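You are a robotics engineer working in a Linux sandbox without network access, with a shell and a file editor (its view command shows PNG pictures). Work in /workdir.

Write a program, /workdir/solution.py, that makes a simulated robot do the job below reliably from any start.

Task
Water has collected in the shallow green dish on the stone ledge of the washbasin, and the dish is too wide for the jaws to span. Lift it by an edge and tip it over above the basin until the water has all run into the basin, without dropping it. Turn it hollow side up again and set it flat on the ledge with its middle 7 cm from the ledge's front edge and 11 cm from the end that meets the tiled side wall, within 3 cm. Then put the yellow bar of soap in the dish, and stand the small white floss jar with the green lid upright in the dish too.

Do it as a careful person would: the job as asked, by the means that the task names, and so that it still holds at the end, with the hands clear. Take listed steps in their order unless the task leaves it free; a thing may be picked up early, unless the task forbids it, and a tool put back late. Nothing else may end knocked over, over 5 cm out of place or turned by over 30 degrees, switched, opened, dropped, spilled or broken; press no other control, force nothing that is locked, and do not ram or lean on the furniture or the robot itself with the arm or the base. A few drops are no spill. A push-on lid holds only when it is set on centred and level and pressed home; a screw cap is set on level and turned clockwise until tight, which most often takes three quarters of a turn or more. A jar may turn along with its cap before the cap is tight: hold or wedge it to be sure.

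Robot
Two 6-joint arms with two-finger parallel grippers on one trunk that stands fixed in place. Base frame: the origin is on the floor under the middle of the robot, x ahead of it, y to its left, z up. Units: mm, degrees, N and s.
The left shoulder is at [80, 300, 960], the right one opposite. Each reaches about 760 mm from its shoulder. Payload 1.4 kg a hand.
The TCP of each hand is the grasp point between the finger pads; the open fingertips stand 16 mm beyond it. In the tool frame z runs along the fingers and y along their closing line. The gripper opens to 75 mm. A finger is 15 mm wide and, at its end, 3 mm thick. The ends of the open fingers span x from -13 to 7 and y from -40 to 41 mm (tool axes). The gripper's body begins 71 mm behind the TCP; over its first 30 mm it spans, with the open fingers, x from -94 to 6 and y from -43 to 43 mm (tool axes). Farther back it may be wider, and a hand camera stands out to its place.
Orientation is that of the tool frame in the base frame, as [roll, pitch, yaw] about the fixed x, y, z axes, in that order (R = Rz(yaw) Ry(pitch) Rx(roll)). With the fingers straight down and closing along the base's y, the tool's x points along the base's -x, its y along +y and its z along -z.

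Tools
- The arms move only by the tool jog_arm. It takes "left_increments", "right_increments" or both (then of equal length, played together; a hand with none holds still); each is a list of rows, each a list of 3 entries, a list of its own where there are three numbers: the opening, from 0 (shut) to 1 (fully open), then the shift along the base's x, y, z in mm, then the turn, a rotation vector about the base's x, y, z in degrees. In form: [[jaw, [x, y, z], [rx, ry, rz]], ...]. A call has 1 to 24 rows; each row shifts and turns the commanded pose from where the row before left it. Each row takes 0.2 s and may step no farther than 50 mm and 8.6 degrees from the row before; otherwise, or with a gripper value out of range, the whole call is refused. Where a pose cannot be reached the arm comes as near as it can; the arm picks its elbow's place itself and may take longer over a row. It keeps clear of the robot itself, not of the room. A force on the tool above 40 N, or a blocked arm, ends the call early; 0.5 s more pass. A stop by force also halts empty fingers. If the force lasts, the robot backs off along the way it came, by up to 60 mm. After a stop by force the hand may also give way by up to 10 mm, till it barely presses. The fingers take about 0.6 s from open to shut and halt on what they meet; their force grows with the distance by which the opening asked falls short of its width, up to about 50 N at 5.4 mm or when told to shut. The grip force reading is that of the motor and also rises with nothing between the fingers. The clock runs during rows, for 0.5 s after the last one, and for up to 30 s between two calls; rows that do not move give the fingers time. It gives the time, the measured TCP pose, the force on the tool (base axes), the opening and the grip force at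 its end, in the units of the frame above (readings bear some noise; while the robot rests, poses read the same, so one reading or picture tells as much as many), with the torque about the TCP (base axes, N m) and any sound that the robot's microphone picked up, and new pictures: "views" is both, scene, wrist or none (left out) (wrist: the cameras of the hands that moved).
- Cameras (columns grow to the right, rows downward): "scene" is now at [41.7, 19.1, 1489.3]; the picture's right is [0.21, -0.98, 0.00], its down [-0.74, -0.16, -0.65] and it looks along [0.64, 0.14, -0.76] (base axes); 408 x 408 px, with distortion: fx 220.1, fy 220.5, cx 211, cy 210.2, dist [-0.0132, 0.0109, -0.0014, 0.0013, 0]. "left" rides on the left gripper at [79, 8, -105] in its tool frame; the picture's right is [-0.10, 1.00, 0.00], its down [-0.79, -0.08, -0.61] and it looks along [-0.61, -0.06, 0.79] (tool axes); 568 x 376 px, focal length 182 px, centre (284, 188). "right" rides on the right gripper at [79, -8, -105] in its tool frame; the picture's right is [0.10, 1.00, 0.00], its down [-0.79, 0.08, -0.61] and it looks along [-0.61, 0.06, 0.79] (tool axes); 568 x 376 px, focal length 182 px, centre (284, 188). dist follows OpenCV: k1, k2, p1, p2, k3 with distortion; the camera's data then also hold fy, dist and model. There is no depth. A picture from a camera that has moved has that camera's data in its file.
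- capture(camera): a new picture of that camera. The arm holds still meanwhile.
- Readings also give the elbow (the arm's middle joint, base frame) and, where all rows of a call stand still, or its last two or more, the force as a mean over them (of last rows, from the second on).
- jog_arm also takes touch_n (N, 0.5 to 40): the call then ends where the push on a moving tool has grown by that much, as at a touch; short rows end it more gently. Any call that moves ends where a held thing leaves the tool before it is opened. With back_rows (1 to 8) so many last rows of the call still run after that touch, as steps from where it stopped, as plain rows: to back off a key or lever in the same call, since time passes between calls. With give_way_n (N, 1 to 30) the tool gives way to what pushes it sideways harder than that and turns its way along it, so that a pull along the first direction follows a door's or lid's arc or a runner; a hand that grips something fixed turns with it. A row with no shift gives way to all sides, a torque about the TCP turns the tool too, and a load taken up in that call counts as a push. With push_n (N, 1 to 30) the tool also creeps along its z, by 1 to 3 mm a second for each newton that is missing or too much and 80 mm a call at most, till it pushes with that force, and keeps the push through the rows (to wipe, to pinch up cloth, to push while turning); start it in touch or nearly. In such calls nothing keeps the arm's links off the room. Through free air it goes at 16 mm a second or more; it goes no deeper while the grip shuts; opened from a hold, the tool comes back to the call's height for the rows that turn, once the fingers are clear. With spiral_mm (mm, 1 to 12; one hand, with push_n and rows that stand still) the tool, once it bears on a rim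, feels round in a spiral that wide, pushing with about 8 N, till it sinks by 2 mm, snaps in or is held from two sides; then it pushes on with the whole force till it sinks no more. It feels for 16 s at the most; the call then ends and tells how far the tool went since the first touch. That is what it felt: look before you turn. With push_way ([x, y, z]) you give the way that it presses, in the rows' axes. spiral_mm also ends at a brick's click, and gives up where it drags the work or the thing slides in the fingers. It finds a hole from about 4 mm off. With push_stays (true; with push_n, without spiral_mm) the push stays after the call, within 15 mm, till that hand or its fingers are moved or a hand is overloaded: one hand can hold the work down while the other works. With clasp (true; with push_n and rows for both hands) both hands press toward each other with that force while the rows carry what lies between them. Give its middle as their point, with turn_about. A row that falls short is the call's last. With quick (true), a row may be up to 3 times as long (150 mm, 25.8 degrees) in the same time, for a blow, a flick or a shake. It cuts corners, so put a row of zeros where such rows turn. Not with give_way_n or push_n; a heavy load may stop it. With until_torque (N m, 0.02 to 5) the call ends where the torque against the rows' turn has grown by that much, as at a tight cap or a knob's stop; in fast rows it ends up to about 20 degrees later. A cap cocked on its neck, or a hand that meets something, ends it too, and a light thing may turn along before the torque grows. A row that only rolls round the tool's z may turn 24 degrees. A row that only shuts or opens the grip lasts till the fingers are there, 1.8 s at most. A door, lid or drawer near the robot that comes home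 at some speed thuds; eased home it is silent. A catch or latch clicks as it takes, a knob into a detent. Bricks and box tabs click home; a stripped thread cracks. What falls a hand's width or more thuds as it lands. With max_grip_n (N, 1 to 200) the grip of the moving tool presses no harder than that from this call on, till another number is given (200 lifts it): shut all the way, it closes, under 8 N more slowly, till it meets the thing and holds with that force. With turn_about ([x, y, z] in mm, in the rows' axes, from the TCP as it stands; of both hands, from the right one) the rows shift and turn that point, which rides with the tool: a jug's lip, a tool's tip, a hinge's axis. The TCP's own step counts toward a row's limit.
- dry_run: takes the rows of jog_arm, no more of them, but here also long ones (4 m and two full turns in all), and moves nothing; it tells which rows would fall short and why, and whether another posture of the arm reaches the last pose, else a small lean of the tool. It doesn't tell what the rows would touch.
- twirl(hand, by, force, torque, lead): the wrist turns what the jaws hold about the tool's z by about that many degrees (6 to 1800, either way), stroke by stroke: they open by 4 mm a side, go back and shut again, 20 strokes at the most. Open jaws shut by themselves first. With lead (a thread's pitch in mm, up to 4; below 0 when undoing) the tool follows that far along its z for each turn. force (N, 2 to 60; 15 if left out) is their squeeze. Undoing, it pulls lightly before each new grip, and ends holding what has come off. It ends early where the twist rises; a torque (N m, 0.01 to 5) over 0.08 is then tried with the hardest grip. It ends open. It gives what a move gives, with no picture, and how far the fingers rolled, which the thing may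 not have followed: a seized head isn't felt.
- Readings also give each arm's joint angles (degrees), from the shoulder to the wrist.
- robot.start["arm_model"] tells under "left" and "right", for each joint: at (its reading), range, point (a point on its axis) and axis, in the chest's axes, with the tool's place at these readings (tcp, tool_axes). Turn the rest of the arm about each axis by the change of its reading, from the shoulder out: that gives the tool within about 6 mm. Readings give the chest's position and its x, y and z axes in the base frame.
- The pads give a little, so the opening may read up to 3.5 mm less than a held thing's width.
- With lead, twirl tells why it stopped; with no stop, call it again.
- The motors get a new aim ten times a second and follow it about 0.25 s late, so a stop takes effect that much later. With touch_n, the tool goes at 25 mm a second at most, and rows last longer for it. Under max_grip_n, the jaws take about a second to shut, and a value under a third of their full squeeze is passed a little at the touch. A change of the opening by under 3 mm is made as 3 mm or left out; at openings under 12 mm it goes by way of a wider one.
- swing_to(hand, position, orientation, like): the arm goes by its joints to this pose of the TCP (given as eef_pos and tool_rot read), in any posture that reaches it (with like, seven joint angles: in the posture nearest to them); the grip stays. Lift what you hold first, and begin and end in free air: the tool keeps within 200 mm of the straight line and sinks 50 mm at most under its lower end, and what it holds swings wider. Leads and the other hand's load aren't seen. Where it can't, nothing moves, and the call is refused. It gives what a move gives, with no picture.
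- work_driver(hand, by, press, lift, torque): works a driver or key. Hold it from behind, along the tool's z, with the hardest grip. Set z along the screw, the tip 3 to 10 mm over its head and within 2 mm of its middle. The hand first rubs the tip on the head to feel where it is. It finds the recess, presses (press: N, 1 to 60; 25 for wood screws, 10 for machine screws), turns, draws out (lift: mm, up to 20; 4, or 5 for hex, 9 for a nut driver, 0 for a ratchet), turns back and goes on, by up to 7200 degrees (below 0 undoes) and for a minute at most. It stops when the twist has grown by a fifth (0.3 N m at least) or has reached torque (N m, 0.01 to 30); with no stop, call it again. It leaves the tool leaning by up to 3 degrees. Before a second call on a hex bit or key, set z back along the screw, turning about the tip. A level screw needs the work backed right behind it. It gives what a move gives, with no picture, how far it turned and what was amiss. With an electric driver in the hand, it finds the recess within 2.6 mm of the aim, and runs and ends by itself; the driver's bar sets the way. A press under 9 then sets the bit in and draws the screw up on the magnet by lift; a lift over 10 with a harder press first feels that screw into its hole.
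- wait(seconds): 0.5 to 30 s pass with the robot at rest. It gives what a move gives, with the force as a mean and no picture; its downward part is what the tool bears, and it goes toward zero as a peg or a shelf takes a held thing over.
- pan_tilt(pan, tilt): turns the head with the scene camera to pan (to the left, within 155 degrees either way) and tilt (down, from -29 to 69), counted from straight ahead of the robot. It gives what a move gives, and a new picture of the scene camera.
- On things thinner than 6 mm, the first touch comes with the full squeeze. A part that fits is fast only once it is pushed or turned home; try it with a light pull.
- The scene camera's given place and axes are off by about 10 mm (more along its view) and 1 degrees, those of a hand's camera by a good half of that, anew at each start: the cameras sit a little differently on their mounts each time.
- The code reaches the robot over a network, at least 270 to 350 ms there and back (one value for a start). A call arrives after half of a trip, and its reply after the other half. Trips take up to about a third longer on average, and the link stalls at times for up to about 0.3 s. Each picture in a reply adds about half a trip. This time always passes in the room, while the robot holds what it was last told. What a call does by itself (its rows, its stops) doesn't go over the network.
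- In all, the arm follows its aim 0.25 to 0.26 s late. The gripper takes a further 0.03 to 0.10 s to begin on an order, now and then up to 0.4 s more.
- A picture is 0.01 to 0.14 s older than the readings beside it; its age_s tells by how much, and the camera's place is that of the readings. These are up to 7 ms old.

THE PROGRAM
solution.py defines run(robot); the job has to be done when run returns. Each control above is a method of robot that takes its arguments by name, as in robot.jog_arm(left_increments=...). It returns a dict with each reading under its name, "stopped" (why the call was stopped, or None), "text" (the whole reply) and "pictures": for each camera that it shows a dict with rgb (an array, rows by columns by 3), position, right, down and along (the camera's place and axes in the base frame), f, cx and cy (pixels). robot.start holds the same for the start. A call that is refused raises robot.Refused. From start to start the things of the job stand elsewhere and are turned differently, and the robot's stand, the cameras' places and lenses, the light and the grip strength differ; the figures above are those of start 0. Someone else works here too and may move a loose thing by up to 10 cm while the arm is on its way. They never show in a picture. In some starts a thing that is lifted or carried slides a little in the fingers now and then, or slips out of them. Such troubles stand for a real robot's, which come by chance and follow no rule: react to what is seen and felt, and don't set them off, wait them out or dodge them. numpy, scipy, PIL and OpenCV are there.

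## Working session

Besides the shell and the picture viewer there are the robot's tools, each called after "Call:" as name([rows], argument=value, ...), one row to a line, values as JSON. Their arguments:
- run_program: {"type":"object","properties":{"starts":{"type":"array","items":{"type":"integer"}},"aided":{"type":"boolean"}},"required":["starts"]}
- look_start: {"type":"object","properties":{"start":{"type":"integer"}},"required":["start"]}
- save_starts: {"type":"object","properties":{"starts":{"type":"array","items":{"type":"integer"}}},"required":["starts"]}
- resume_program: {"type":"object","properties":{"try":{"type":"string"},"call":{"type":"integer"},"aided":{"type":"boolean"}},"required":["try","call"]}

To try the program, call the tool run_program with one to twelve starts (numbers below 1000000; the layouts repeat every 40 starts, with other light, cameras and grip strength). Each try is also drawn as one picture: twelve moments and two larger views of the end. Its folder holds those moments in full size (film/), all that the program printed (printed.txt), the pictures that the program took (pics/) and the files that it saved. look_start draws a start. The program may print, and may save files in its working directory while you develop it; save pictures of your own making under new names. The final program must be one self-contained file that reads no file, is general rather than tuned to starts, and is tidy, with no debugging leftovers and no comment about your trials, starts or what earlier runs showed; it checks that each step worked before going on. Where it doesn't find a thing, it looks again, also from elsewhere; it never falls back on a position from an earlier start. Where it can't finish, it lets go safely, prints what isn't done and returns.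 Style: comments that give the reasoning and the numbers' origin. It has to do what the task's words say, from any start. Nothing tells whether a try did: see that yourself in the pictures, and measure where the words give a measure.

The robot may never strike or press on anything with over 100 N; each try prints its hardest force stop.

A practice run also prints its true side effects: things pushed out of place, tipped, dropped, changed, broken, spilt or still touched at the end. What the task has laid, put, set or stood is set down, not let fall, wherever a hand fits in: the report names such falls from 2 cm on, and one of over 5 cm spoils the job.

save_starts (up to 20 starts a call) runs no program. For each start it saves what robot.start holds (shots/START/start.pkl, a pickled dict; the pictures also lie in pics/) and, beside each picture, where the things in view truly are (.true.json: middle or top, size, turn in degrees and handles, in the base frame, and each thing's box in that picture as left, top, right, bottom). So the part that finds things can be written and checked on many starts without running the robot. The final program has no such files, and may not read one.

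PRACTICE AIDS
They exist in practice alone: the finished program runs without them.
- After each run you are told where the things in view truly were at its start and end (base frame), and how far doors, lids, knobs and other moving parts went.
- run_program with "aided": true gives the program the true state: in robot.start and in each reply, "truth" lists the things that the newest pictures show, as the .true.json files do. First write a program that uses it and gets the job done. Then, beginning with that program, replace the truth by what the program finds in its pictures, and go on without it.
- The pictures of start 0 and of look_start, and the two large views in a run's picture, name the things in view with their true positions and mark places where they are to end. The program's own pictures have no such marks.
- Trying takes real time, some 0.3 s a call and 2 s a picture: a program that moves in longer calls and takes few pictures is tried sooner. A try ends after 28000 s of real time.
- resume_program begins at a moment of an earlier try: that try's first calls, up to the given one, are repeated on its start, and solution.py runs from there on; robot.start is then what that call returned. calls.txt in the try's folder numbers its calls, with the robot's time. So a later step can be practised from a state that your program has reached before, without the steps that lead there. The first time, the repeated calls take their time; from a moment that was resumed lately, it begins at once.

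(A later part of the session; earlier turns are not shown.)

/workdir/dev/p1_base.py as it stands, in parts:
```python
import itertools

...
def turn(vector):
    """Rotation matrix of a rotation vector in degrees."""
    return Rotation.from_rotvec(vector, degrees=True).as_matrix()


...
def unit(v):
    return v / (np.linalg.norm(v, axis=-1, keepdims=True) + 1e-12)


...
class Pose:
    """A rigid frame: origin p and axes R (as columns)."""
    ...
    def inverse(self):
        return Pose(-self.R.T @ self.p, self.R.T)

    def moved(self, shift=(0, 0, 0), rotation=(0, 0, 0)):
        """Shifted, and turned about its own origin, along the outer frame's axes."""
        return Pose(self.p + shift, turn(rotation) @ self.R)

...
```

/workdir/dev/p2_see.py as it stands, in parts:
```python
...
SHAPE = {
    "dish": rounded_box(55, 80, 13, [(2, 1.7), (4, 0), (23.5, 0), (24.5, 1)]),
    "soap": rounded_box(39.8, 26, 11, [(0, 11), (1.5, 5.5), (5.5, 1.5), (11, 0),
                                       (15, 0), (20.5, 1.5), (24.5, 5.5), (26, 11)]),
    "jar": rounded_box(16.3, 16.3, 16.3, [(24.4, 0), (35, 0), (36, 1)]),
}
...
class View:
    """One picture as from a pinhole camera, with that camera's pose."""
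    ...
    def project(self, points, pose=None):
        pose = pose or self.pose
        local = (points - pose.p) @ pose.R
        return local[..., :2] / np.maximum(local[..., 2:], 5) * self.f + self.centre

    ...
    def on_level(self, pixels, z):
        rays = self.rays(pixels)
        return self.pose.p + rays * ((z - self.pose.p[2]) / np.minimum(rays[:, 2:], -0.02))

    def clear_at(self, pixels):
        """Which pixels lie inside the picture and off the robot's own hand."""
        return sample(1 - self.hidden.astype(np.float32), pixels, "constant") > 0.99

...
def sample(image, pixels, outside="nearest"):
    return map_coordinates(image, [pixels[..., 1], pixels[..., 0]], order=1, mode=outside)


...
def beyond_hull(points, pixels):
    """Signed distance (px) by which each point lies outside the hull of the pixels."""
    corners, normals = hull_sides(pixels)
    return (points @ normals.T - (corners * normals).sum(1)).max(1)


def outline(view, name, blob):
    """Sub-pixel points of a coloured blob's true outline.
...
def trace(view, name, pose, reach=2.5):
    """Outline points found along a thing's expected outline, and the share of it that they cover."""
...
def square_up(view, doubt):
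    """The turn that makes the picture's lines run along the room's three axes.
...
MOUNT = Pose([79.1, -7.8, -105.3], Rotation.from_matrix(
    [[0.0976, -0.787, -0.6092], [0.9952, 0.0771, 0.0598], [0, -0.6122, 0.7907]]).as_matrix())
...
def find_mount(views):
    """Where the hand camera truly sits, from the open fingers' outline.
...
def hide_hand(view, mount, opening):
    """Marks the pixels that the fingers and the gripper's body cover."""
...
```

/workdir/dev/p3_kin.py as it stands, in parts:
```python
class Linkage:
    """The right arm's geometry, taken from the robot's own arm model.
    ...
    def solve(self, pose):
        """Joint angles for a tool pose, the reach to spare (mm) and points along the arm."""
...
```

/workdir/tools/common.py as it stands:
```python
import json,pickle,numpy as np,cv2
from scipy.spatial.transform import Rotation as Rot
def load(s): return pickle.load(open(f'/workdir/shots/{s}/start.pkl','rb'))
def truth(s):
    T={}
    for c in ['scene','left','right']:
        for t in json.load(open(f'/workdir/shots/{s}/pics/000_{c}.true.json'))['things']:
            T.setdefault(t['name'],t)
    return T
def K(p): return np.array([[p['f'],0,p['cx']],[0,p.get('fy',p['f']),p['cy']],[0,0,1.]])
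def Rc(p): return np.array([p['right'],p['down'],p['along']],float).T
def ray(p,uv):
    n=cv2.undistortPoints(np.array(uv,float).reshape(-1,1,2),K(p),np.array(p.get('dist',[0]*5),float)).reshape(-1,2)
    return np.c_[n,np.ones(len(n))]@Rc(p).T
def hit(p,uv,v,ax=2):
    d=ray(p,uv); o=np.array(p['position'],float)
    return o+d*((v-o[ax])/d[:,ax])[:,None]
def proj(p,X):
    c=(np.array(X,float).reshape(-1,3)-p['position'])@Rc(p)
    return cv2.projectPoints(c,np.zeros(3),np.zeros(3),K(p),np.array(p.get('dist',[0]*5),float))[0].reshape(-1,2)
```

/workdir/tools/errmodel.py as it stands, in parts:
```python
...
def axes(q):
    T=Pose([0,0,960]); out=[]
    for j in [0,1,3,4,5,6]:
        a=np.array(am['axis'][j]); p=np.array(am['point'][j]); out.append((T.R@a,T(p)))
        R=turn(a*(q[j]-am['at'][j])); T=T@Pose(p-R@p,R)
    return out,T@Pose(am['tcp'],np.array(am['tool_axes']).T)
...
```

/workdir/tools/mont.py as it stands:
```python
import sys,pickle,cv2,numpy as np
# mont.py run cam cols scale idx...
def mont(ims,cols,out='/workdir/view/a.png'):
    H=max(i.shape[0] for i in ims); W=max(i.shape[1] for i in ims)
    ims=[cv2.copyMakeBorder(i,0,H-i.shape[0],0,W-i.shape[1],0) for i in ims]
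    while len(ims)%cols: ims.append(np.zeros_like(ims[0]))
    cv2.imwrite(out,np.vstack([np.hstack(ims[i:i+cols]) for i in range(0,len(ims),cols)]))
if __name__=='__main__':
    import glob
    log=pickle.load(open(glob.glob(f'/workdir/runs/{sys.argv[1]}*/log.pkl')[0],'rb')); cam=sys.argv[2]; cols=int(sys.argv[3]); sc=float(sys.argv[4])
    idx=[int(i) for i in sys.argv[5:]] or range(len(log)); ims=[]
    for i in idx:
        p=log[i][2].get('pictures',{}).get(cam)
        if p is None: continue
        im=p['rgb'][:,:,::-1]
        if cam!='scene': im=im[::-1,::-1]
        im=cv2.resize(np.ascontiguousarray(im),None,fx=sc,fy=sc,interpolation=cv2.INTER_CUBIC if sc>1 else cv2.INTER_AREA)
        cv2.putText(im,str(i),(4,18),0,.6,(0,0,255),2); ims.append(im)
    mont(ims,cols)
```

```bash
cd /workdir/tools; cat > lay.py <<'E'
from common import *
L={}
for s in range(40):
    T=truth(s); o=np.array(T['wash basin']['centre'][:2])-[153,523]
    g=lambda n:(np.array(T[n]['centre'][:2])-o,T[n]['yaw']) if n in T else (np.array([np.nan]*2),0)
    d,sp,j=g('laundry tablet dish'),g('laundry soap bar'),g('floss jar')
    L[s]=dict(o=o,dish=d,soap=sp,jar=j)
    r=lambda p:np.linalg.norm(p+o-[60,-300])
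    print(f"{s:2d} o {o[0]:.0f},{o[1]:.0f} dish {d[0][0]:4.0f} {d[0][1]:4.0f} rF {r(d[0]-[50,0]):.0f} rL {r(d[0]+[-20,80]):.0f}| soap {sp[0][0]:4.0f} {sp[0][1]:4.0f} {sp[1]:4.0f} r {r(sp[0]):.0f}| jar {j[0][0]:4.0f} {j[0][1]:4.0f} r {r(j[0]):.0f}")
pickle.dump(L,open('lay.pkl','wb'))
E
python lay.py; cat ../shots/0/pics/000_scene.true.json | head -c 1500
```

```text
 0 o 560,-280 dish  113  129 rF 582 rL 636| soap   70  305    0 r 656| jar  -70  306 r 540
 1 o 610,-280 dish  112  100 rF 624 rL 672| soap   70  305    0 r 700| jar  -50  309 r 599
 2 o 560,-280 dish   68  177 rF 554 rL 614| soap  123  309 -176 r 705| jar   -9  314 r 594
 3 o 560,-280 dish   60   89 rF 522 rL 572| soap   70  305    0 r 656| jar  -48  309 r 559
 4 o 560,-230 dish  113  144 rF 602 rL 662| soap   70  305    0 r 682| jar   -5  316 r 628
 5 o 560,-280 dish  189  150 rF 661 rL 714| soap   70  305    0 r 656| jar  -77  387 r 587
 6 o 560,-230 dish  113  162 rF 609 rL 670| soap   41  304   -6 r 658| jar  -72  356 r 604
 7 o 560,-330 dish  159  178 rF 627 rL 678| soap   70  305    0 r 633| jar  -69  311 r 515
 8 o 560,-230 dish  116   89 rF 588 rL 642| soap   70  305    0 r 682| jar  -43  299 r 587
 9 o 560,-280 dish   47  103 rF 512 rL 565| soap  161  309  -11 r 738| jar  -18  316 r 588
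10 o 560,-330 dish  164  107 rF 619 rL 663| soap   70  305    0 r 633| jar  -53  298 r 521
11 o 610,-280 dish  160  141 rF 679 rL 731| soap   70  305    0 r 700| jar  -84  302 r 566
12 o 560,-280 dish  149  100 rF 611 rL 660| soap   70  305    0 r 656| jar  -54  314 r 557
13 o 560,-280 dish  171  118 rF 636 rL 687| soap   70  305    0 r 656| jar  -86  377 r 574
14 o 560,-230 dish  134  126 rF 616 rL 673| soap   70  305    0 r 682| jar  -73  360 r 606
15 o 560,-230 dish   96  199 rF 609 rL 673| soap   70  305    0 r 682| jar  -60  314 r 584
16 o 560,-280 dish  144  152 rF 618 rL 673| soap  108  308    6 r 691| jar  -87  399 r 588
17 o 560,-330 dish   80  175 rF 549 rL 604| soap   86  308  -13 r 649| jar  -42  301 r 532
18 o 560,-230 dish   76  151 rF 571 rL 632| soap   70  305    0 r 682| jar   -5  301 r 619
19 o 560,-230 dish  146   85 rF 616 rL 669| soap  129  307  176 r 733| jar  -76  355 r 600
20 o 560,-280 dish  107   86 rF 567 rL 616| soap   70  305    0 r 656| jar  -74  324 r 548
21 o 560,-230 dish   61  145 rF 554 rL 616| soap   53  307  166 r 669| jar  -82  399 r 628
22 o 560,-330 dish   89   93 rF 543 rL 587| soap   67  312 -174 r 633| jar  -79  379 r 547
23 o 610,-280 dish   95  120 rF 611 rL 663| soap   70  305    0 r 700| jar   -9  296 r 627
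24 o 560,-280 dish  106   85 rF 566 rL 615| soap  104  305    5 r 686| jar  -14  303 r 584
25 o 560,-280 dish  158  194 rF 645 rL 702| soap  -23  309 -172 r 579| jar  -87  410 r 596
26 o 560,-280 dish  124  190 rF 611 rL 670| soap   70  305    0 r 656| jar  -81  330 r 546
27 o 560,-280 dish  134  156 rF 610 rL 665| soap   70  305    0 r 656| jar  -48  315 r 563
28 o 560,-230 dish  109  110 rF 587 rL 644| soap   88  307  171 r 698| jar  -43  309 r 594
29 o 610,-330 dish  103  191 rF 624 rL 677| soap   70  305    0 r 678| jar  -63  309 r 561
30 o 560,-280 dish  148  100 rF 610 rL 659| soap    8  309   10 r 605| jar  -79  325 r 544
31 o 610,-280 dish   70  160 rF 598 rL 654| soap   70  305    0 r 700| jar  -83  317 r 576
32 o 560,-280 dish  163  161 rF 639 rL 694| soap   92  314    3 r 680| jar  -67  295 r 535
33 o 560,-330 dish  104  129 rF 563 rL 611| soap  133  312  178 r 693| jar  -76  340 r 525
34 o 560,-280 dish   84   96 rF 546 rL 597| soap  -25  310   -2 r 578| jar  -74  376 r 582
35 o 610,-280 dish  113  173 rF 643 rL 699| soap   70  305    0 r 700| jar  -80  345 r 595
36 o 560,-280 dish  183  163 rF 659 rL 713| soap   70  305    0 r 656| jar  -75  358 r 569
37 o 560,-280 dish  173   84 rF 632 rL 678| soap   62  314   -2 r 654| jar  -82  299 r 526
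38 o 560,-230 dish  115  184 rF 619 rL 682| soap  134  305 -178 r 737| jar  -11  298 r 612
39 o 560,-230 dish   98  156 rF 593 rL 654| soap   70  305    0 r 682| jar  -59  303 r 578
{"time_s": 0.0, "things": [{"name": "laundry tablet dish", "centre": [673.0, -151.0, 760.0], "size": [160.0, 110.0, 25.0], "yaw": 90.0, "tilt": 0, "foot_top_z": [748.0, 773.0], "box": [263, 207, 303, 234]}, {"name": "wash basin", "centre": [713.0, 243.0, 615.0], "size": [507.0, 482.0, 370.0], "yaw": 0.0, "tilt": 0, "foot_top_z": [430.0, 800.0], "box": [124, 159, 253, 267]}, {"name": "vanity ledge", "top": [750.0, -140.0, 748.0], "size": [320.0, 240.0], "yaw": 0.0}, {"name": "laundry soap bar", "centre": [630.0, 25.0, 813.0], "size": [80.0, 52.0, 26.0], "yaw": 0.0, "tilt": 0, "foot_top_z": [800.0, 826.0], "box": [235, 204, 249, 222]}, {"name": "floss jar", "centre": [490.0, 26.0, 818.0], "size": [33.0, 33.0, 36.0], "yaw": -160.0, "tilt": 0, "foot_top_z": [800.0, 836.0], "box": [233, 234, 243, 246]}, {"name": "toothbrush", "centre": [802.0, 365.0, 809.0], "size": [180.0, 14.0, 18.0], "yaw": 92.0, "tilt": 0, "foot_top_z": [800.0, 818.0], "box": [169, 175, 194, 180]}, {"name": "basin tap lever", "centre": [826.0, 243.0, 898.0], "handles": [[767.0, 243.0, 898.0]], "moves": "turns", "axis": [0.0, 1.0, 0.0], "pivot": [875.0, 243.0, 892.0], "now": -0.0, "shut_open": [0.0, 28.0], "box": [194, 153, 209, 174]}, {"name": "toothbrush", "centre": [822.0, 385.0, 809.0], "size": [180.0, 14.0, 18.0], "yaw": 86.0, "tilt": 0, "foot_top_z": [800.0, 818.0], "box": [169, 172, 192, 178]}, {"name": "teal hand towel", "centre": [698.0, 603.0, 766.0], "corners": [[839.0, 695.0, 762.0], [550.0, 701.0, 
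```

```bash
cd /workdir/tools; cat errmodel.py; python errmodel.py 2>&1 | tail -40; python - <<'E'
import pickle
log=pickle.load(open('/workdir/runs/005_start6/log.pkl','rb'))
print(log[4][2]['text'][:1500]); print(log[4][2].keys()); print({k:v for k,v in log[4][2]['pictures']['right'].items() if k!='rgb'})
E
```

```text
import sys; sys.path.insert(0,'/workdir/tools')
from armerr import *
D=pickle.load(open('/workdir/tools/ba.pkl','rb'))
am=pickle.load(open('/workdir/shots/0/start.pkl','rb'))['arm_model']['right']
def axes(q):
    T=Pose([0,0,960]); out=[]
    for j in [0,1,3,4,5,6]:
        a=np.array(am['axis'][j]); p=np.array(am['point'][j]); out.append((T.R@a,T(p)))
        R=turn(a*(q[j]-am['at'][j])); T=T@Pose(p-R@p,R)
    return out,T@Pose(am['tcp'],np.array(am['tool_axes']).T)
def basis(d,kind):
    ax,tcp=axes(d['q']); p,R=d['tool']; r=np.pi/180
    J=np.array([np.r_[np.cross(a,p-o)*r,a] for a,o in ax]).T
    cols=[]
    if 'j' in kind: cols.append(J)
    if 'r' in kind: cols.append(np.vstack([np.zeros((3,3)),R]))
    if 't' in kind: cols.append(np.vstack([R,np.zeros((3,3))]))
    if 'b' in kind: cols.append(np.vstack([np.eye(3),np.zeros((3,3))]))
    if 'g' in kind:
        pts=[(ax[2][1]+ax[1][1])/2,(ax[2][1]+ax[3][1])/2,ax[4][1],p-R[:,2]*90-R[:,0]*44]; ms=[1.5,1.,.6,.8]; first=[1,2,3,5]
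        tau=np.array([sum(m*np.cross(P-o,-Z)@a for P,m,f0 in zip(pts,ms,first) if j<=f0) for j,(a,o) in enumerate(ax)])/100
        cols.append((J*tau)[:,1:4])
    return np.hstack(cols)
for k in range(6):
    dd=[d for d in D if d['k']==k]; y=np.array([np.r_[d['true'][0]-d['tool'][0],turn_vector(d['true'][1]@d['tool'][1].T)] for d in dd])
    print('run',k,'mean',y.mean(0),'sd',y.std(0),'fk err',np.mean([np.linalg.norm(axes(d['q'])[1].p-d['tool'][0]) for d in dd]).round(2))
    W=np.array([1,1,1,5,5,5.])
    for kind in ['j','jg','rtb','jrtb']:
        A=np.vstack([basis(d,kind)*W[:,None] for d in dd]); x=np.linalg.solve(A.T@A+np.eye(A.shape[1])*.05,A.T@(y*W).ravel()); res=(y*W).ravel()-A@x
        print('   ',kind,(res.reshape(-1,6)/W).std(0).round(2).tolist(),x if kind in('j','jg') else '')
run 0 mean [-0.4 -1.1 -1.1 -0.8  0.2  0.3] sd [0.8 1.  0.9 0.3 0.2 0.2] fk err 0.6
    j [0.81, 0.99, 0.69, 0.15, 0.18, 0.18] [ 0.   0.2 -0.2  0.4  0.3 -0.6]
    jg [0.36, 0.93, 0.37, 0.15, 0.12, 0.18] [ 0.   0.1 -0.8  0.   0.3 -0.6  0.   0.1  0.3]
    rtb [0.68, 1.01, 0.77, 0.16, 0.18, 0.2] 
    jrtb [0.62, 0.87, 0.71, 0.16, 0.16, 0.16] 
run 1 mean [-1.6 -0.8  2.8 -0.8 -1.1  2.7] sd [1.1 1.1 0.3 0.9 0.7 0.8] fk err 0.69
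    j [0.61, 1.04, 1.13, 0.16, 0.21, 0.19] [-0.  -1.1  1.4 -1.2 -0.7 -3.2]
    jg [0.68, 1.05, 0.6, 0.15, 0.19, 0.19] [-0.  -2.5  1.8 -1.3 -0.7 -3.2  0.1 -0.1  0. ]
    rtb [0.99, 0.95, 0.39, 0.22, 0.22, 0.33] 
    jrtb [0.52, 1.06, 0.48, 0.16, 0.19, 0.14] 
run 2 mean [-0.4 -2.8 -6.5  0.3  2.4 -2. ] sd [2.7 3.1 3.2 0.8 0.8 0.5] fk err 1.08
    j [1.79, 2.49, 2.99, 0.39, 0.67, 0.16] [-0.4  1.9 -2.8  3.2 -0.1  2.2]
    jg [2.03, 2.55, 2.37, 0.32, 0.49, 0.16] [-0.4 -2.   6.   2.5 -0.1  2.2  0.3 -1.6  0.7]
    rtb [2.59, 2.59, 3.12, 0.4, 0.7, 0.54] 
    jrtb [1.76, 2.54, 2.77, 0.35, 0.68, 0.18] 
run 3 mean [ 1.8 -4.3 -8.5 -1.6  3.2 -3.3] sd [2.1 2.9 4.7 1.1 0.9 0.4] fk err 0.58
    j [1.92, 2.43, 2.03, 0.29, 0.23, 0.27] [-0.1  3.  -4.3  4.9  1.9  2.9]
    jg [1.76, 2.47, 1.39, 0.33, 0.2, 0.27] [-0.1  4.3 -4.3  4.2  1.9  2.9 -0.1 -0.   0.7]
    rtb [2.42, 1.88, 2.01, 0.41, 0.65, 0.94] 
    jrtb [0.77, 1.33, 0.73, 0.22, 0.16, 0.27] 
run 4 mean [ 1.7 -6.2 -8.9  0.3  3.3  0.2] sd [3.  3.3 3.9 0.9 0.3 0.8] fk err 0.9
    j [1.71, 2.11, 1.62, 0.22, 0.29, 0.27] [-1.4  2.1 -2.8  3.5 -2.5 -0.2]
    jg [1.21, 2.15, 1.28, 0.3, 0.14, 0.27] [-1.4  3.  -3.4  2.7 -2.5 -0.2 -0.1  0.1  0.8]
    rtb [3.27, 2.93, 2.01, 0.91, 0.85, 0.71] 
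    jrtb [1.07, 1.48, 1.02, 0.19, 0.21, 0.22] 
run 5 mean [-5.6  3.7  7.2  3.6 -1.8 -2.7] sd [4.8 3.9 4.9 1.  1.5 1.1] fk err 0.91
    j [3.01, 2.13, 5.02, 0.58, 0.68, 0.21] [ 0.3 -3.3  5.3 -4.7 -0.1  4.2]
    jg [1.65, 2.14, 3.94, 0.38, 0.53, 0.21] [ 0.3 -2.3 -3.5 -5.3 -0.1  4.2 -0.1  1.6  0.4]
    rtb [4.26, 2.75, 4.49, 0.73, 0.84, 0.98] 
    jrtb [2.51, 2.24, 3.92, 0.58, 0.68, 0.23] 
time_s: 9.1
left_eef_pos: [302.5, 420.3, 949.0]
left_tool_rot: [179.8, 9.7, 180.0]
left_contact_force: [2.9, 0.9, -0.6]
left_moment: [0.05, 0.04, 0.0]
left_gripper_width: 75.1
left_grip_force: 0.1
left_joint angles: [-24.9, 0.6, 0.0, 110.2, 60.4, 86.1, -24.6]
left_elbow: [80.0, 309.0, 1223.9]
right_eef_pos: [460.8, -23.5, 927.4]
right_tool_rot: [-179.9, 9.5, -160.7]
right_contact_force: [1.3, 0.4, -0.3]
right_moment: [-0.05, 0.03, -0.03]
right_gripper_width: 75.1
right_grip_force: 0.0
right_joint angles: [34.1, 63.5, 0.0, 18.3, 88.9, 92.5, 14.6]
right_elbow: [272.0, -156.0, 1077.9]
right hand out of reach, approached as far as the arm can: row 5 (row 5: joint 4 at its end (1 is at the shoulder); short by 14.0 mm and 1.0 degrees)
right joints allow a turn about the tool's z of: [100.0, -130.0]
chest position: [0.0, -0.2, 959.9]
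chest axes: [[1.0, 0.0, 0.0], [0.0, 1.0, 0.0], [0.0, 0.0, 1.0]]
head pan, tilt: [0.1, 48.0]
dict_keys(['stopped', 'text', 'time_s', 'left_eef_pos', 'left_tool_rot', 'left_contact_force', 'left_moment', 'left_gripper_width', 'left_grip_force', 'left_joint angles', 'left_elbow', 'right_eef_pos', 'right_tool_rot', 'right_contact_force', 'right_moment', 'right_gripper_width', 'right_grip_force', 'right_joint angles', 'right_elbow', 'right hand out of reach, approached as far as the arm can', "right joints allow a turn about the tool's z of", 'chest position', 'chest axes', 'head pan, tilt', 'truth', 'pictures'])
{'position': array([ 373.2,  -61.8, 1018.2]), 'right': array([-0.4199,  0.9074, -0.0171]), 'down': array([0.6109, 0.2965, 0.7341]), 'along': array([ 0.6712,  0.2978, -0.6788]), 'f': 181.5, 'cx': 284.0, 'cy': 188.0, 'age_s': 0.045}
```

```bash
cd /workdir/tools; python mont.py 005_start6 right 3 0.8 3 4 6 8 11 14
```

```text
(no output)
```

View /workdir/view/a.png

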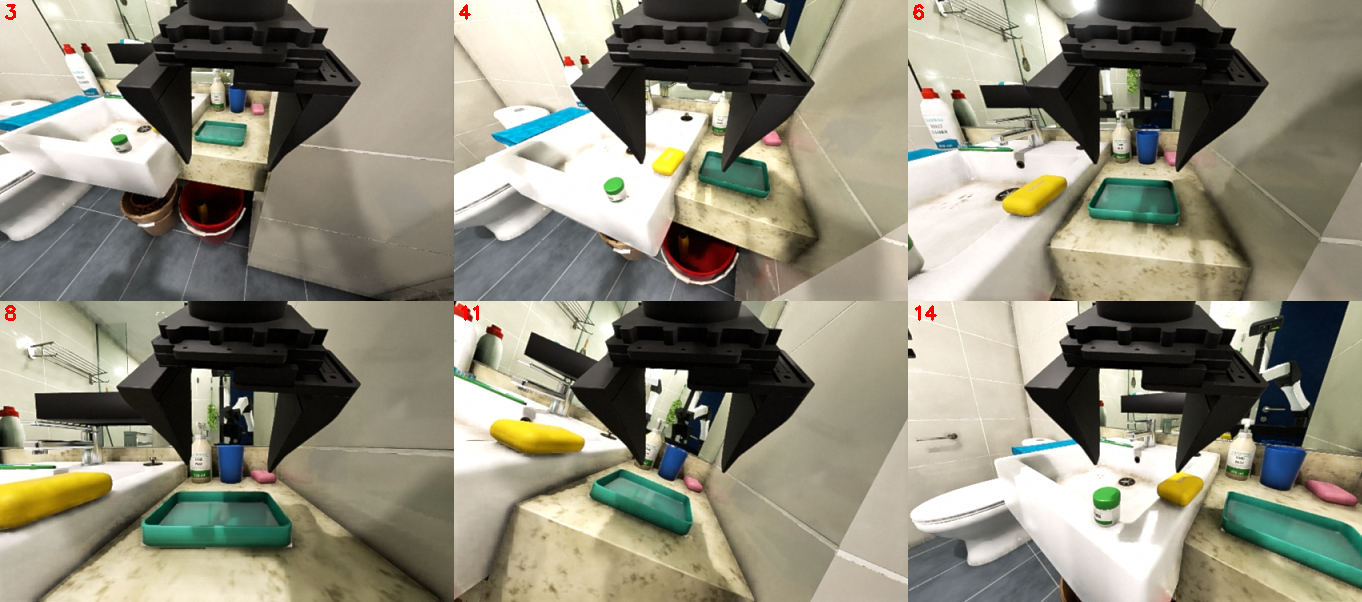

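```bash
cd /workdir; cat > dev/p2b_find.py <<'E'
# The room's frame has its origin on the floor under the corner where the ledge's front
# edge meets the side wall, and the base's axes. The fittings were measured in pictures.
LEDGE, RIM, BOWL_FLOOR = 748.0, 800.0, 695.0    # heights
BASIN_SIDE, BASIN_FRONT = 282.0, -101.0         # y of its right side, x of its front
BOWL = np.array([[-64.0, 325.0], [232.0, 720.0]])
ROOM_EDGES = np.array([
    [[0, 10, LEDGE], [0, 270, LEDGE]], [[0, 10, 631], [0, 270, 631]],               # ledge's front
    [[0, 0, 640], [0, 0, 740]], [[0, BASIN_SIDE, 665], [0, BASIN_SIDE, 740]],       # its two ends
    [[5, 0, LEDGE], [270, 0, LEDGE]], [[5, BASIN_SIDE, LEDGE], [270, BASIN_SIDE, LEDGE]],
    [[BASIN_FRONT, 295, 659], [BASIN_FRONT, 560, 659]],                             # basin's underside
    [[-95, BASIN_SIDE, 659], [-5, BASIN_SIDE, 659]],
    [[-43, 0, 520], [-43, 0, 860]]], float)                                         # corner of the side wall


def find_room(view, reach):
    """By how much the room lies off its assumed place, and how sharply its edges show there (0 to 1)."""
    points = ROOM_EDGES[:, :1] + np.diff(ROOM_EDGES, axis=1) * np.linspace(0, 1, 24)[:, None]
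    along = np.broadcast_to(unit(np.diff(ROOM_EDGES, axis=1)), points.shape).reshape(-1, 3)
    points = points.reshape(-1, 3)
    shade = np.log(cv2.GaussianBlur(view.rgb, (0, 0), 0.8) + 30)
    # Brightness shows the outer edges, yellowness those between the stone and its neighbours.
    layers = (shade.mean(2), 2 * (shade[..., 0] - shade[..., 2]))
    slopes = [np.gradient(layer * 1.0)[::-1] for layer in layers]
    best = np.zeros(3)
    for span, step in ((reach, 4), (4, 1)):
        grid = np.arange(-span, span + 0.1, step)
        shifts = best + np.array(list(itertools.product(grid, grid, [0])))
        pixels = view.project(points + shifts[:, None])
        tangent = unit(view.project(points + along + shifts[:, None]) - pixels)
        across = lengthwise = 0
        for slope in slopes:
            gx, gy = (sample(g, pixels) for g in slope)
            across = np.hypot(across, gx * tangent[..., 1] - gy * tangent[..., 0])
            lengthwise = np.hypot(lengthwise, gx * tangent[..., 0] + gy * tangent[..., 1])
        score = (view.clear_at(pixels) * np.tanh((across - lengthwise) / 0.06)).mean(1)
        best = shifts[score.argmax()]
    return best, float(score.max())


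@dataclasses.dataclass
class Sighting:
    pose: Pose
    doubt: np.ndarray   # standard deviations along and about the thing's own axes
    support: float      # share of the expected outline that showed, less the colour found outside it
    misfit: float       # px


def silhouette(view, points, grow=0):
    image = np.zeros(view.grey.shape, np.uint8)
    cv2.fillConvexPoly(image, cv2.convexHull(np.round(view.project(points)).clip(-9999, 9999).astype(np.int32)), 1)
    return cv2.dilate(image, np.ones((2 * grow + 1,) * 2, np.uint8))


def patches(view, name):
    """Label image of the patches in a thing's colour, with each label's area and middle."""
    mask = cv2.morphologyEx(view.mask(name) & (1 - view.hidden), cv2.MORPH_CLOSE, np.ones((3, 3), np.uint8))
    _, labels, stats, middles = cv2.connectedComponentsWithStats(mask)
    return labels, np.r_[0, stats[1:, cv2.CC_STAT_AREA]], middles


def sight(view, name, guess, doubt, blob=None):
    """Fits a thing's outline, starting from a guess that is good to `doubt` along and about its own axes."""
    doubt = np.array(doubt, float)
    free = doubt > 0
    if view.pose.inverse()(guess.p)[2] < 20:
        return None
    if blob is None:
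        labels, areas, _ = patches(view, name)
        near = np.bincount(labels[silhouette(view, guess(SHAPE[name]), 6) > 0], minlength=len(areas))
        blob = ((near > 0.4 * areas) & (areas >= max(8, 0.03 * near[1:].max(initial=0))))[labels].astype(np.uint8)
    if blob.sum() < 12:
        return None

    def placed(x):
        step = np.zeros(6)
        step[free] = x * doubt[free]
        return guess @ Pose(step[:3], turn(step[3:]))

    def misfit(x):
        # Neighbouring outline points err together, so all of them count as about eight.
        off = beyond_hull(points, view.project(placed(x)(SHAPE[name])))
        return np.r_[np.sign(off) * width * np.sqrt(np.log1p((off / width) ** 2) * 8 / len(off)) / 0.25, x]

    x, points = np.zeros(free.sum()), outline(view, name, blob)
    for stage, width in enumerate((6, 1.5, 0.8, 0.5)):
        if stage > 1:
            points, share = trace(view, name, placed(x))
        if len(points) < 8:
            return None
        result = least_squares(misfit, x, max_nfev=15, xtol=1e-3, ftol=1e-3)
        x = result.x
    pose, spread = placed(x), np.zeros(6)
    spread[free] = doubt[free] * np.sqrt(np.diag(np.linalg.inv(result.jac.T @ result.jac)))
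    outside = 1 - silhouette(view, pose(SHAPE[name]), 2)[blob > 0].mean()
    off = np.abs(beyond_hull(points, view.project(pose(SHAPE[name]))))
    return Sighting(pose, spread, share * np.mean(off < 0.8) - 2 * outside, float(np.median(off)))


def levels_at(x, y):
    """Heights on which a thing can rest at this place. Mirror images fall outside all of them."""
    in_bowl = np.all((BOWL[0] + 5 < [x, y]) & ([x, y] < BOWL[1] - 5))
    return ([LEDGE] * bool(-15 < x < 290 and 0 < y < BASIN_SIDE + 5)
            + [RIM] * bool(BASIN_FRONT - 15 < x < 330 and BASIN_SIDE - 15 < y < 780 and not in_bowl)
            + [BOWL_FLOOR] * bool(in_bowl))


def search(view, name, height_doubt):
    """Looks for a resting thing anywhere on the ledge or the basin; the best sighting, or None."""
    labels, areas, middles = patches(view, name)
    middle = SHAPE[name].mean(0)
    found = []
    for label, level in itertools.product(np.argsort(-areas)[:5], (LEDGE, RIM, BOWL_FLOOR)):
        if areas[label] < 12:
            continue
        # A finger or the water may cut a thing's patch in pieces: those nearby belong to it.
        places = view.on_level(middles, level + middle[2])
        size = np.linalg.norm(SHAPE[name][:, :2], axis=1).max()
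        own = (np.linalg.norm(places - places[label], axis=1) < 1.3 * size) & (areas > 0.04 * areas[label])
        own &= np.array([level in levels_at(*place[:2]) for place in np.nan_to_num(places)])
        if not own[label] or areas[own].max() > areas[label]:
            continue
        blob = own[labels].astype(np.uint8)
        place = np.average(places[own], axis=0, weights=areas[own]) - middle
        if not 0.12 < blob.sum() / max(1, silhouette(view, SHAPE[name] + place).sum()) < 2:
            continue
        for yaw in (0,) if name == "jar" else (0, 60, -60):
            doubt = [50, 50, height_doubt + 12 * (level == BOWL_FLOOR), 0, 0, 0 if name == "jar" else 60]
            seen = sight(view, name, Pose(place, turn(Z * yaw)), doubt, blob)
            if seen and seen.support > 0.3 and abs(seen.pose.p[2] - level) < 3.5 * doubt[2] + 3:
                found.append((seen.support - 0.02 * ((seen.pose.p[2] - level) / doubt[2]) ** 2, level, seen))
                if seen.support > 0.7:
                    break
    return max(found, key=lambda f: f[0])[1:] if found else None
E
sed -i 's/^import itertools/import dataclasses\nimport itertools/' dev/p1_base.py
cat > tools/lib.py <<'E'
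import sys,pickle,glob,time
exec(''.join(open('/workdir/dev/'+f).read()+'\n' for f in ['p1_base.py','p2_see.py','p2b_find.py','p3_kin.py']))
np.set_printoptions(precision=1,suppress=True,linewidth=170)
NAMES={'laundry tablet dish':'dish','laundry soap bar':'soap','floss jar':'jar'}
LAY=pickle.load(open('/workdir/tools/lay.pkl','rb'))
def true_things(tr,o):
    return {NAMES[t['name']]:Pose(np.array(t['centre'][:2]+[t['foot_top_z'][0]])-np.r_[o,0],turn(Z*(t['yaw']-(90 if 'dish' in t['name'] else 0)))) for t in tr if t['name'] in NAMES}
def read(r): return Pose(r['right_eef_pos'],Rotation.from_euler('xyz',r['right_tool_rot'],degrees=True).as_matrix())
E
cat > tools/t_find.py <<'E'
from lib import *
for run in ['/workdir/runs/004_start0']+sorted(glob.glob('/workdir/runs/005*')):
    log=pickle.load(open(run+'/log.pkl','rb')); s=int(run.split('start')[1]); o=LAY[s]['o']; T=true_things(log[0][2]['truth'],o)
    rs=[r for n,k,r in log if 'right' in r.get('pictures',{}) and 'right_eef_pos' in r]
    vs=[View(r['pictures']['right']) for r in rs]; mount,e=find_mount(vs[:4]); print(run)
    for i,(r,v) in enumerate(zip(rs,vs)):
        if i not in (1,2,3,4,5,10,11): continue
        v.pose=(v.pose@MOUNT.inverse()@mount).moved(-np.r_[o,0]); hide_hand(v,mount,r['right_gripper_width'])
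        w,info=square_up(v,3.5); v.pose=v.pose.moved(rotation=w); t=time.time(); line=''; dz=[]
        for n in SHAPE:
            f=search(v,n,10)
            if f: line+=f" {n} {f[1].pose.p-T[n].p} {(f[1].pose.yaw-T[n].yaw+90)%180-90 if n!='jar' else 0:.0f} s{f[1].support:.2f} z{f[1].doubt[2]:.1f}"; dz.append((f[1].pose.p[2]-f[0],f[1].doubt[2]**-2))
            else: line+=f' {n} -'
        if dz: v.pose=v.pose.moved(-Z*np.average([d[0] for d in dz],weights=[d[1] for d in dz]))
        t1=time.time(); sh,sc=find_room(v,100); print(i,line,'room',sh[:2],f'{sc:.2f} t{t1-t:.1f} {time.time()-t1:.1f}')
E
cd tools; python t_find.py
```

```text
/workdir/runs/004_start0
1  dish [-0.1 -0.1 -1.2] 0 s0.98 z1.0 soap - jar [ 5.   6.8 -5. ] 0 s0.98 z1.7 room [3. 2.] 0.60 t0.1 0.3
2  dish [ 0.8  0.9 -0.6] -0 s0.93 z0.6 soap [ 0.   1.3 -0.1] 0 s0.95 z0.8 jar [-0.3  1.4 -0. ] 0 s0.94 z0.6 room [ 4. -1.] 0.52 t0.1 0.2
3  dish [0.9 2.4 0.8] 0 s0.97 z0.3 soap [-0.   2.5  1.3] 0 s0.86 z0.3 jar [376.8 -82.3 -62.5] 0 s0.48 z2.0 room [64.  5.] 0.22 t0.1 0.3
4  dish [0.8 1.8 0.7] 0 s0.90 z0.2 soap [2.5 3.4 0.2] -0 s0.68 z0.2 jar [266.2 -88.  -38.6] 0 s0.46 z0.9 room [98.  1.] 0.26 t0.2 0.3
5  dish [0.8 2.  0.4] 0 s0.88 z0.2 soap [2.7 3.6 0.1] -0 s0.69 z0.2 jar [271.8 -86.4 -40.1] 0 s0.47 z1.0 room [62.  8.] 0.24 t0.2 0.3
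10  dish [ 0.2 -0.3  0.5] -0 s0.91 z0.4 soap [ 1.6  0.8 -0.2] 1 s0.97 z0.6 jar [ 1.4  1.1 -0.5] 0 s1.00 z0.4 room [ 5. -2.] 0.33 t0.1 0.3
11  dish - soap [0.5 3.  1. ] 0 s1.00 z0.3 jar - room [81.  8.] 0.13 t0.3 0.3
/workdir/runs/005_start10
1  dish [ 3.5  5.3 -1.3] -0 s0.35 z2.3 soap [ 9.4 10.5 -4.9] 0 s1.00 z1.7 jar [10.9 13.7 -7.9] 0 s0.44 z4.6 room [5. 8.] 0.75 t0.2 0.2
2  dish [-1.4  4.6  1.4] 1 s0.72 z1.5 soap [ 3.4  7.7 -3.6] 0 s1.00 z1.3 jar [ 2.8  9.3 -6.1] 0 s0.86 z1.6 room [4. 7.] 0.64 t0.2 0.2
3  dish [ 1.8  4.9 -1.5] -0 s0.65 z0.9 soap [-12.8  -7.9  -0.1] 89 s0.52 z4.6 jar [ 2.4  9.  -2.5] 0 s1.00 z0.8 room [2. 4.] 0.56 t0.3 0.3
4  dish [ 1.   3.1 -2.2] -0 s0.92 z0.6 soap [ 2.4  6.1 -2.1] -1 s0.96 z0.7 jar [ 1.5  7.1 -1.9] 0 s1.00 z0.5 room [4. 4.] 0.34 t0.1 0.3
5  dish [ 2.7  8.4 -2.3] -0 s0.86 z0.3 soap [0.9 8.8 0.2] 0 s0.96 z0.3 jar [220.  -88.  -21.3] 0 s0.34 z1.0 room [104.   8.] 0.21 t0.1 0.3
10  dish [-1.   1.9 -1.8] 0 s0.95 z0.5 soap [ 0.2  5.1 -3.1] -1 s0.90 z0.7 jar [-1.2  5.7 -2.9] 0 s1.00 z0.5 room [-1.  8.] 0.26 t0.1 0.2
11  dish - soap [-2.3  8.  -2.1] 0 s0.96 z0.3 jar - room [93. 12.] 0.11 t0.2 0.3
/workdir/runs/005_start11
1  dish [-2.7 -1.  -2. ] -0 s0.53 z1.6 soap - jar - room [0. 3.] 0.37 t0.1 0.2
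2  dish [3.5 4.4 6.5] -0 s0.53 z0.9 soap [2.1 3.6 7.5] -0 s0.83 z1.3 jar [4.3 3.9 6.5] 0 s0.81 z1.5 room [ 6. 11.] 0.68 t0.2 0.2
3  dish [-5.6 -1.5  0.9] -0 s0.81 z1.3 soap [-3.  -3.4 -0.5] -0 s0.64 z1.5 jar [-1.6 -2.7 -0.8] 0 s0.99 z0.8 room [0. 4.] 0.61 t0.3 0.2
4  dish [-1.1 -2.7  1.3] -0 s0.88 z0.7 soap [-0.7 -3.5  1.2] -0 s0.99 z0.7 jar [ 0.  -3.2  0.8] 0 s0.70 z0.6 room [ 3. -4.] 0.50 t0.1 0.2
5  dish [-2.   0.5  1.4] 0 s0.86 z0.3 soap [-1.1  0.8  1. ] -1 s0.89 z0.3 jar - room [101.   8.] 0.19 t0.1 0.2
10  dish [ 0.8 -1.9  1.1] 0 s0.86 z0.5 soap [ 1.5 -2.4  0.9] -0 s0.89 z0.8 jar [ 2.2 -2.   0.6] 0 s1.00 z0.5 room [ 4. -4.] 0.41 t0.1 0.2
11  dish [2.  1.7 3.7] 0 s0.71 z0.3 soap [1.7 1.1 3.7] 0 s1.00 z0.4 jar - room [104.  41.] 0.20 t0.1 0.2
/workdir/runs/005_start13
1  dish [-6.2 -4.  -1.2] -0 s0.80 z1.9 soap - jar [-1.8 -0.1 -4.8] 0 s1.00 z1.7 room [-1. -1.] 0.58 t0.1 0.2
2  dish [-2.4 -2.4 -1.9] 0 s0.61 z0.9 soap [-0.9 -1.6 -3.1] 0 s0.97 z1.2 jar [-1.1 -0.2 -3.7] 0 s1.00 z1.3 room [2. 1.] 0.69 t0.3 0.2
3  dish [-5.6 -6.1  0.9] -0 s0.79 z1.2 soap [-3.6 -5.4 -0.5] 0 s0.59 z1.2 jar [-4.4 -6.7  0.4] 0 s0.32 z2.5 room [-2. -7.] 0.53 t0.3 0.2
4  dish [-0.5 -6.   2. ] -0 s0.89 z0.6 soap [-0.9 -6.   2.3] -0 s0.96 z0.6 jar - room [ 3. -8.] 0.45 t0.1 0.2
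5  dish [-2.  -3.1  2.9] 0 s0.91 z0.3 soap [-1.4 -2.1  3.6] -0 s0.84 z0.2 jar [ 325.6 -161.2  -39.5] 0 s0.31 z2.1 room [20.  2.] 0.19 t0.1 0.3
10  dish [ 1.  -4.9  0.5] 0 s0.94 z0.5 soap [ 1.2 -4.3  0.6] -0 s0.95 z0.6 jar [ 1.  -3.6  0.9] 0 s0.88 z0.5 room [ 4. -1.] 0.31 t0.1 0.3
11  dish [ 3.  -2.9  4.7] 0 s0.39 z0.4 soap [ 1.2 -1.6  4.8] 0 s0.99 z0.3 jar - room [79.  3.] 0.15 t0.2 0.2
/workdir/runs/005_start2
1  dish [-5.7  3.1 -0.6] 0 s0.94 z1.2 soap - jar - room [-1.  8.] 0.62 t0.0 0.2
2  dish [-4.5  7.6 -1.3] 0 s0.81 z0.9 soap [-7.4  6.7  0.3] 0 s1.00 z1.4 jar [-5.9  7.  -0.2] 0 s0.60 z2.8 room [-2.  6.] 0.68 t0.1 0.2
3  dish [-4.1  4.2 -0.7] 0 s0.81 z0.8 soap - jar [-3.6  5.1 -1.8] 0 s1.00 z1.1 room [-1.  4.] 0.58 t0.1 0.2
4  dish [-1.1  4.9  0.9] 0 s0.88 z0.5 soap [-4.2  4.2  2.5] 1 s0.64 z1.3 jar [-2.3  5.4  1.3] 0 s0.96 z0.7 room [2. 5.] 0.48 t0.2 0.2
5  dish [-3.9  9.2  2.2] 0 s0.51 z0.2 soap [-4.2  8.8  1.8] 0 s0.88 z0.4 jar [254.3 -86.7 -42.3] 0 s0.41 z2.4 room [29. 15.] 0.24 t0.1 0.3
10  dish [-1.6  6.7  1.4] 0 s0.79 z0.4 soap [-3.9  6.5  2.5] 0 s1.00 z0.8 jar [-2.6  7.1  1.9] 0 s1.00 z0.8 room [-1. 11.] 0.31 t0.1 0.3
11  dish - soap [-3.3  9.3  5.4] -0 s0.97 z0.4 jar [-2.8 10.9  5. ] 0 s0.98 z0.2 room [102.  13.] 0.14 t0.2 0.2
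/workdir/runs/005_start6
1  dish [ 7.6 -8.1  3.9] -0 s0.92 z1.3 soap - jar [13.4 -0.  -1.4] 0 s1.00 z2.1 room [11. -6.] 0.66 t0.1 0.2
2  dish [  1.2 -14.7 -10.5] -0 s0.88 z0.8 soap [  2.4 -13.4 -11.5] 0 s0.95 z1.2 jar [  3.5 -10.5 -13.7] 0 s1.00 z1.6 room [  5. -11.] 0.69 t0.2 0.2
3  dish [ 7.2 -9.2  2.8] 0 s0.89 z0.8 soap [ 7.7 -8.5  1.9] 1 s1.00 z0.8 jar [ 7.7 -7.4  1.3] 0 s1.00 z0.8 room [  9. -11.] 0.58 t0.1 0.2
4  dish [ 7.5 -8.1  0. ] 0 s0.99 z0.5 soap [ 5.8 -8.4  0.7] -0 s0.91 z0.6 jar - room [ 11. -10.] 0.38 t0.1 0.3
5  dish [ 5.7 -6.7 -2.8] 0 s0.97 z0.3 soap [ 5.6 -5.7 -2.8] 0 s0.77 z0.2 jar [ 244.  -159.7  -22.2] 0 s0.38 z1.0 room [67.  0.] 0.26 t0.1 0.3
10  dish [11.5 -8.5  0.5] 0 s0.99 z0.4 soap [10.7 -8.4  0.5] 1 s0.96 z0.6 jar [10.6 -7.9  0.1] 0 s1.00 z0.6 room [15. -3.] 0.27 t0.1 0.3
11  dish - soap [10.9 -7.6 -1.8] 0 s0.99 z0.3 jar - room [91. -4.] 0.13 t0.2 0.2
```

```bash
cd /workdir; cat > dev/p4_room.py <<'E'
def pointing(point, tilt, heading):
    """Tool pose: fingers leaning forward from straight down by `tilt`, closing along a level line."""
    return Pose(point, turn(Z * heading) @ turn(Y * (180 - tilt)))


class Solid:
    """A box with rounded edges, for clearance checks."""

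    def __init__(self, low, high, pose=Pose(), radius=0):
        self.local = (pose @ Pose(np.add(low, high) / 2)).inverse()
        self.core, self.radius = np.subtract(high, low) / 2 - radius, radius

    def distance(self, points):
        out = np.abs(self.local(points)) - self.core
        return np.linalg.norm(np.maximum(out, 0), axis=1) + np.minimum(out.max(1), 0) - self.radius


FITTINGS = [
    Solid([0, 0, 631], [400, BASIN_SIDE, LEDGE]),                        # ledge
    Solid([-43, -400, 0], [400, 0, 2000]),                               # side wall
    Solid([BASIN_FRONT, BASIN_SIDE, 659], [400, BOWL[0, 1], RIM]),       # the basin's four sides and floor
    Solid([BASIN_FRONT, BASIN_SIDE, 659], [BOWL[0, 0], 765, RIM]),
    Solid([BASIN_FRONT, BOWL[1, 1], 659], [400, 900, RIM + 15]),
    Solid([BOWL[1, 0], BASIN_SIDE, 659], [400, 765, RIM + 20]),
    Solid([BASIN_FRONT, BASIN_SIDE, 659], [400, 765, BOWL_FLOOR]),
    Solid([180, 495, 835], [400, 550, 915]),                             # tap and its lever
    Solid([288, 0, LEDGE], [400, BASIN_SIDE, 915])]                      # toiletries along the back


def solids_of(name, pose):
    if name == "soap":
        return [Solid([-40, -26, 0], [40, 26, 26], pose, 11)]
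    if name == "jar":
        return [Solid([-16.5, -16.5, 0], [16.5, 16.5, 36], pose, 6)]
    return [Solid(low, high, pose) for low, high in (
        ([-55, -80, 0], [55, 80, 3]), ([-55, -80, 0], [-52, 80, 25]), ([52, -80, 0], [55, 80, 25]),
        ([-55, -80, 0], [55, -77, 25]), ([-55, 77, 0], [55, 80, 25]))]


def hand_balls(opening, mount):
    """The hand as balls (x, y, z, radius) in the tool frame, from its description and its outline in pictures."""
    z = np.r_[15:-26:-5, -35, -45, -55, -70]
    far, thick = np.interp(-z, [-15, 34, 70], [-7, -47, -60]), np.interp(-z, [-15, 12, 52], [2.5, 7.3, 24])
    fingers = [[6 + (far[k] - 6) * share, side * (opening / 2 + thick[k] * back), z[k], 0]
               for k in range(len(z)) for share in (0, 0.5, 1) for side in (-1, 1) for back in (0, 1)]
    body = list(itertools.product((-94, -44, 6), np.linspace(-44, 44, 5), (-71, -86, -101), [0]))
    camera = mount.p + [9, 0, -12]
    return np.array(fingers + body + [[*camera, 15], [*(camera - 25 * X), 14], [*(camera - 50 * X), 14],
                                      [-44, 0, -130, 45], [-44, 0, -166, 45]])


def clearance(balls, pose, solids):
    points = pose(balls[:, :3])
    return min((solid.distance(points) - balls[:, 3]).min() for solid in solids)
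E
sed -i "s/'p3_kin.py'\]/'p3_kin.py','p4_room.py']/" tools/lib.py
cat > tools/t_pour.py <<'E'
from lib import *
K=Linkage(pickle.load(open('/workdir/shots/0/start.pkl','rb'))); print(K.range.T)
def spare(pose,o):
    q,s,_=K.solve(pose.moved(np.r_[o,0])); return s,np.minimum(q-K.range[:,0],K.range[:,1]-q)[[0,1,3,4,5]].min()
rim=SHAPE['dish'][-28:]
for o in ([560,-230],[610,-280],[610,-230]):
  for tilt in (45,):
    held=pointing([-15,78.5,21],tilt,0)
    for beta in (0,20,35):
      line=''
      for phi in (1,15,30,60,90,115):
        best=(-99,)
        for psi in range(-20,121,10):
            R=turn(Z*psi)@turn(phi*np.array([np.cos(np.radians(beta)),-np.sin(np.radians(beta)),0]))
            P=rim@R.T; down=turn(Z*(psi-beta))@-Y
            d=rim@(turn(-Z*beta)@-Y); lip=P[d>d.max()-20]
            T=Pose([0,0,0],R)@held
            for m in range(20,101,10):
                # lip's corner margins
                p=np.array([BOWL[0,0]+m+20*max(0,-down[0])-lip[:,0].min(),BOWL[0,1]+m+20*max(0,-down[1])-lip[:,1].min(),max(875-T.p[2],800-P[:,2].min())])
                s,j=spare(Pose(p,R)@held,o)
                if s>10 and j>5 and (m,s)>best[:2]: best=(m,s,psi,j,p+lip.mean(0))
        line+=f' |{phi}: '+(f'm{best[0]} psi{best[2]} j{best[3]:.0f}' if len(best)>1 else '-')
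      print(o,tilt,beta,line)
E
cd tools; python t_pour.py
```

```text
[[-148.  -88.    2.  -88.    2. -118.]
 [ 173.  118.  175.   88.  178.  118.]]
[560, -230] 45 0  |1: m70 psi90 j47 |15: m40 psi90 j43 |30: m20 psi70 j50 |60: m30 psi0 j49 |90: m90 psi0 j28 |115: m100 psi-10 j11
[560, -230] 45 20  |1: m70 psi100 j41 |15: m50 psi90 j47 |30: m50 psi70 j50 |60: m70 psi30 j48 |90: m100 psi10 j34 |115: m100 psi20 j8
[560, -230] 45 35  |1: m70 psi100 j41 |15: m60 psi90 j47 |30: m70 psi80 j42 |60: m100 psi50 j40 |90: m100 psi30 j16 |115: -
[610, -280] 45 0  |1: m60 psi90 j47 |15: m40 psi80 j42 |30: - |60: m30 psi0 j51 |90: m80 psi-10 j28 |115: m90 psi-20 j14
[610, -280] 45 20  |1: m60 psi90 j47 |15: m50 psi80 j50 |30: m40 psi60 j54 |60: m70 psi30 j46 |90: m100 psi10 j37 |115: m100 psi0 j5
[610, -280] 45 35  |1: m60 psi90 j47 |15: m60 psi80 j50 |30: m70 psi70 j47 |60: m90 psi40 j44 |90: m100 psi30 j18 |115: -
[610, -230] 45 0  |1: m40 psi90 j48 |15: - |30: - |60: - |90: m60 psi-10 j28 |115: m70 psi-20 j15
[610, -230] 45 20  |1: m40 psi100 j40 |15: m30 psi80 j52 |30: m20 psi70 j47 |60: m50 psi30 j44 |90: m80 psi10 j37 |115: m90 psi0 j13
[610, -230] 45 35  |1: m40 psi100 j40 |15: m40 psi80 j51 |30: m40 psi70 j50 |60: m70 psi50 j42 |90: m90 psi30 j25 |115: -
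```

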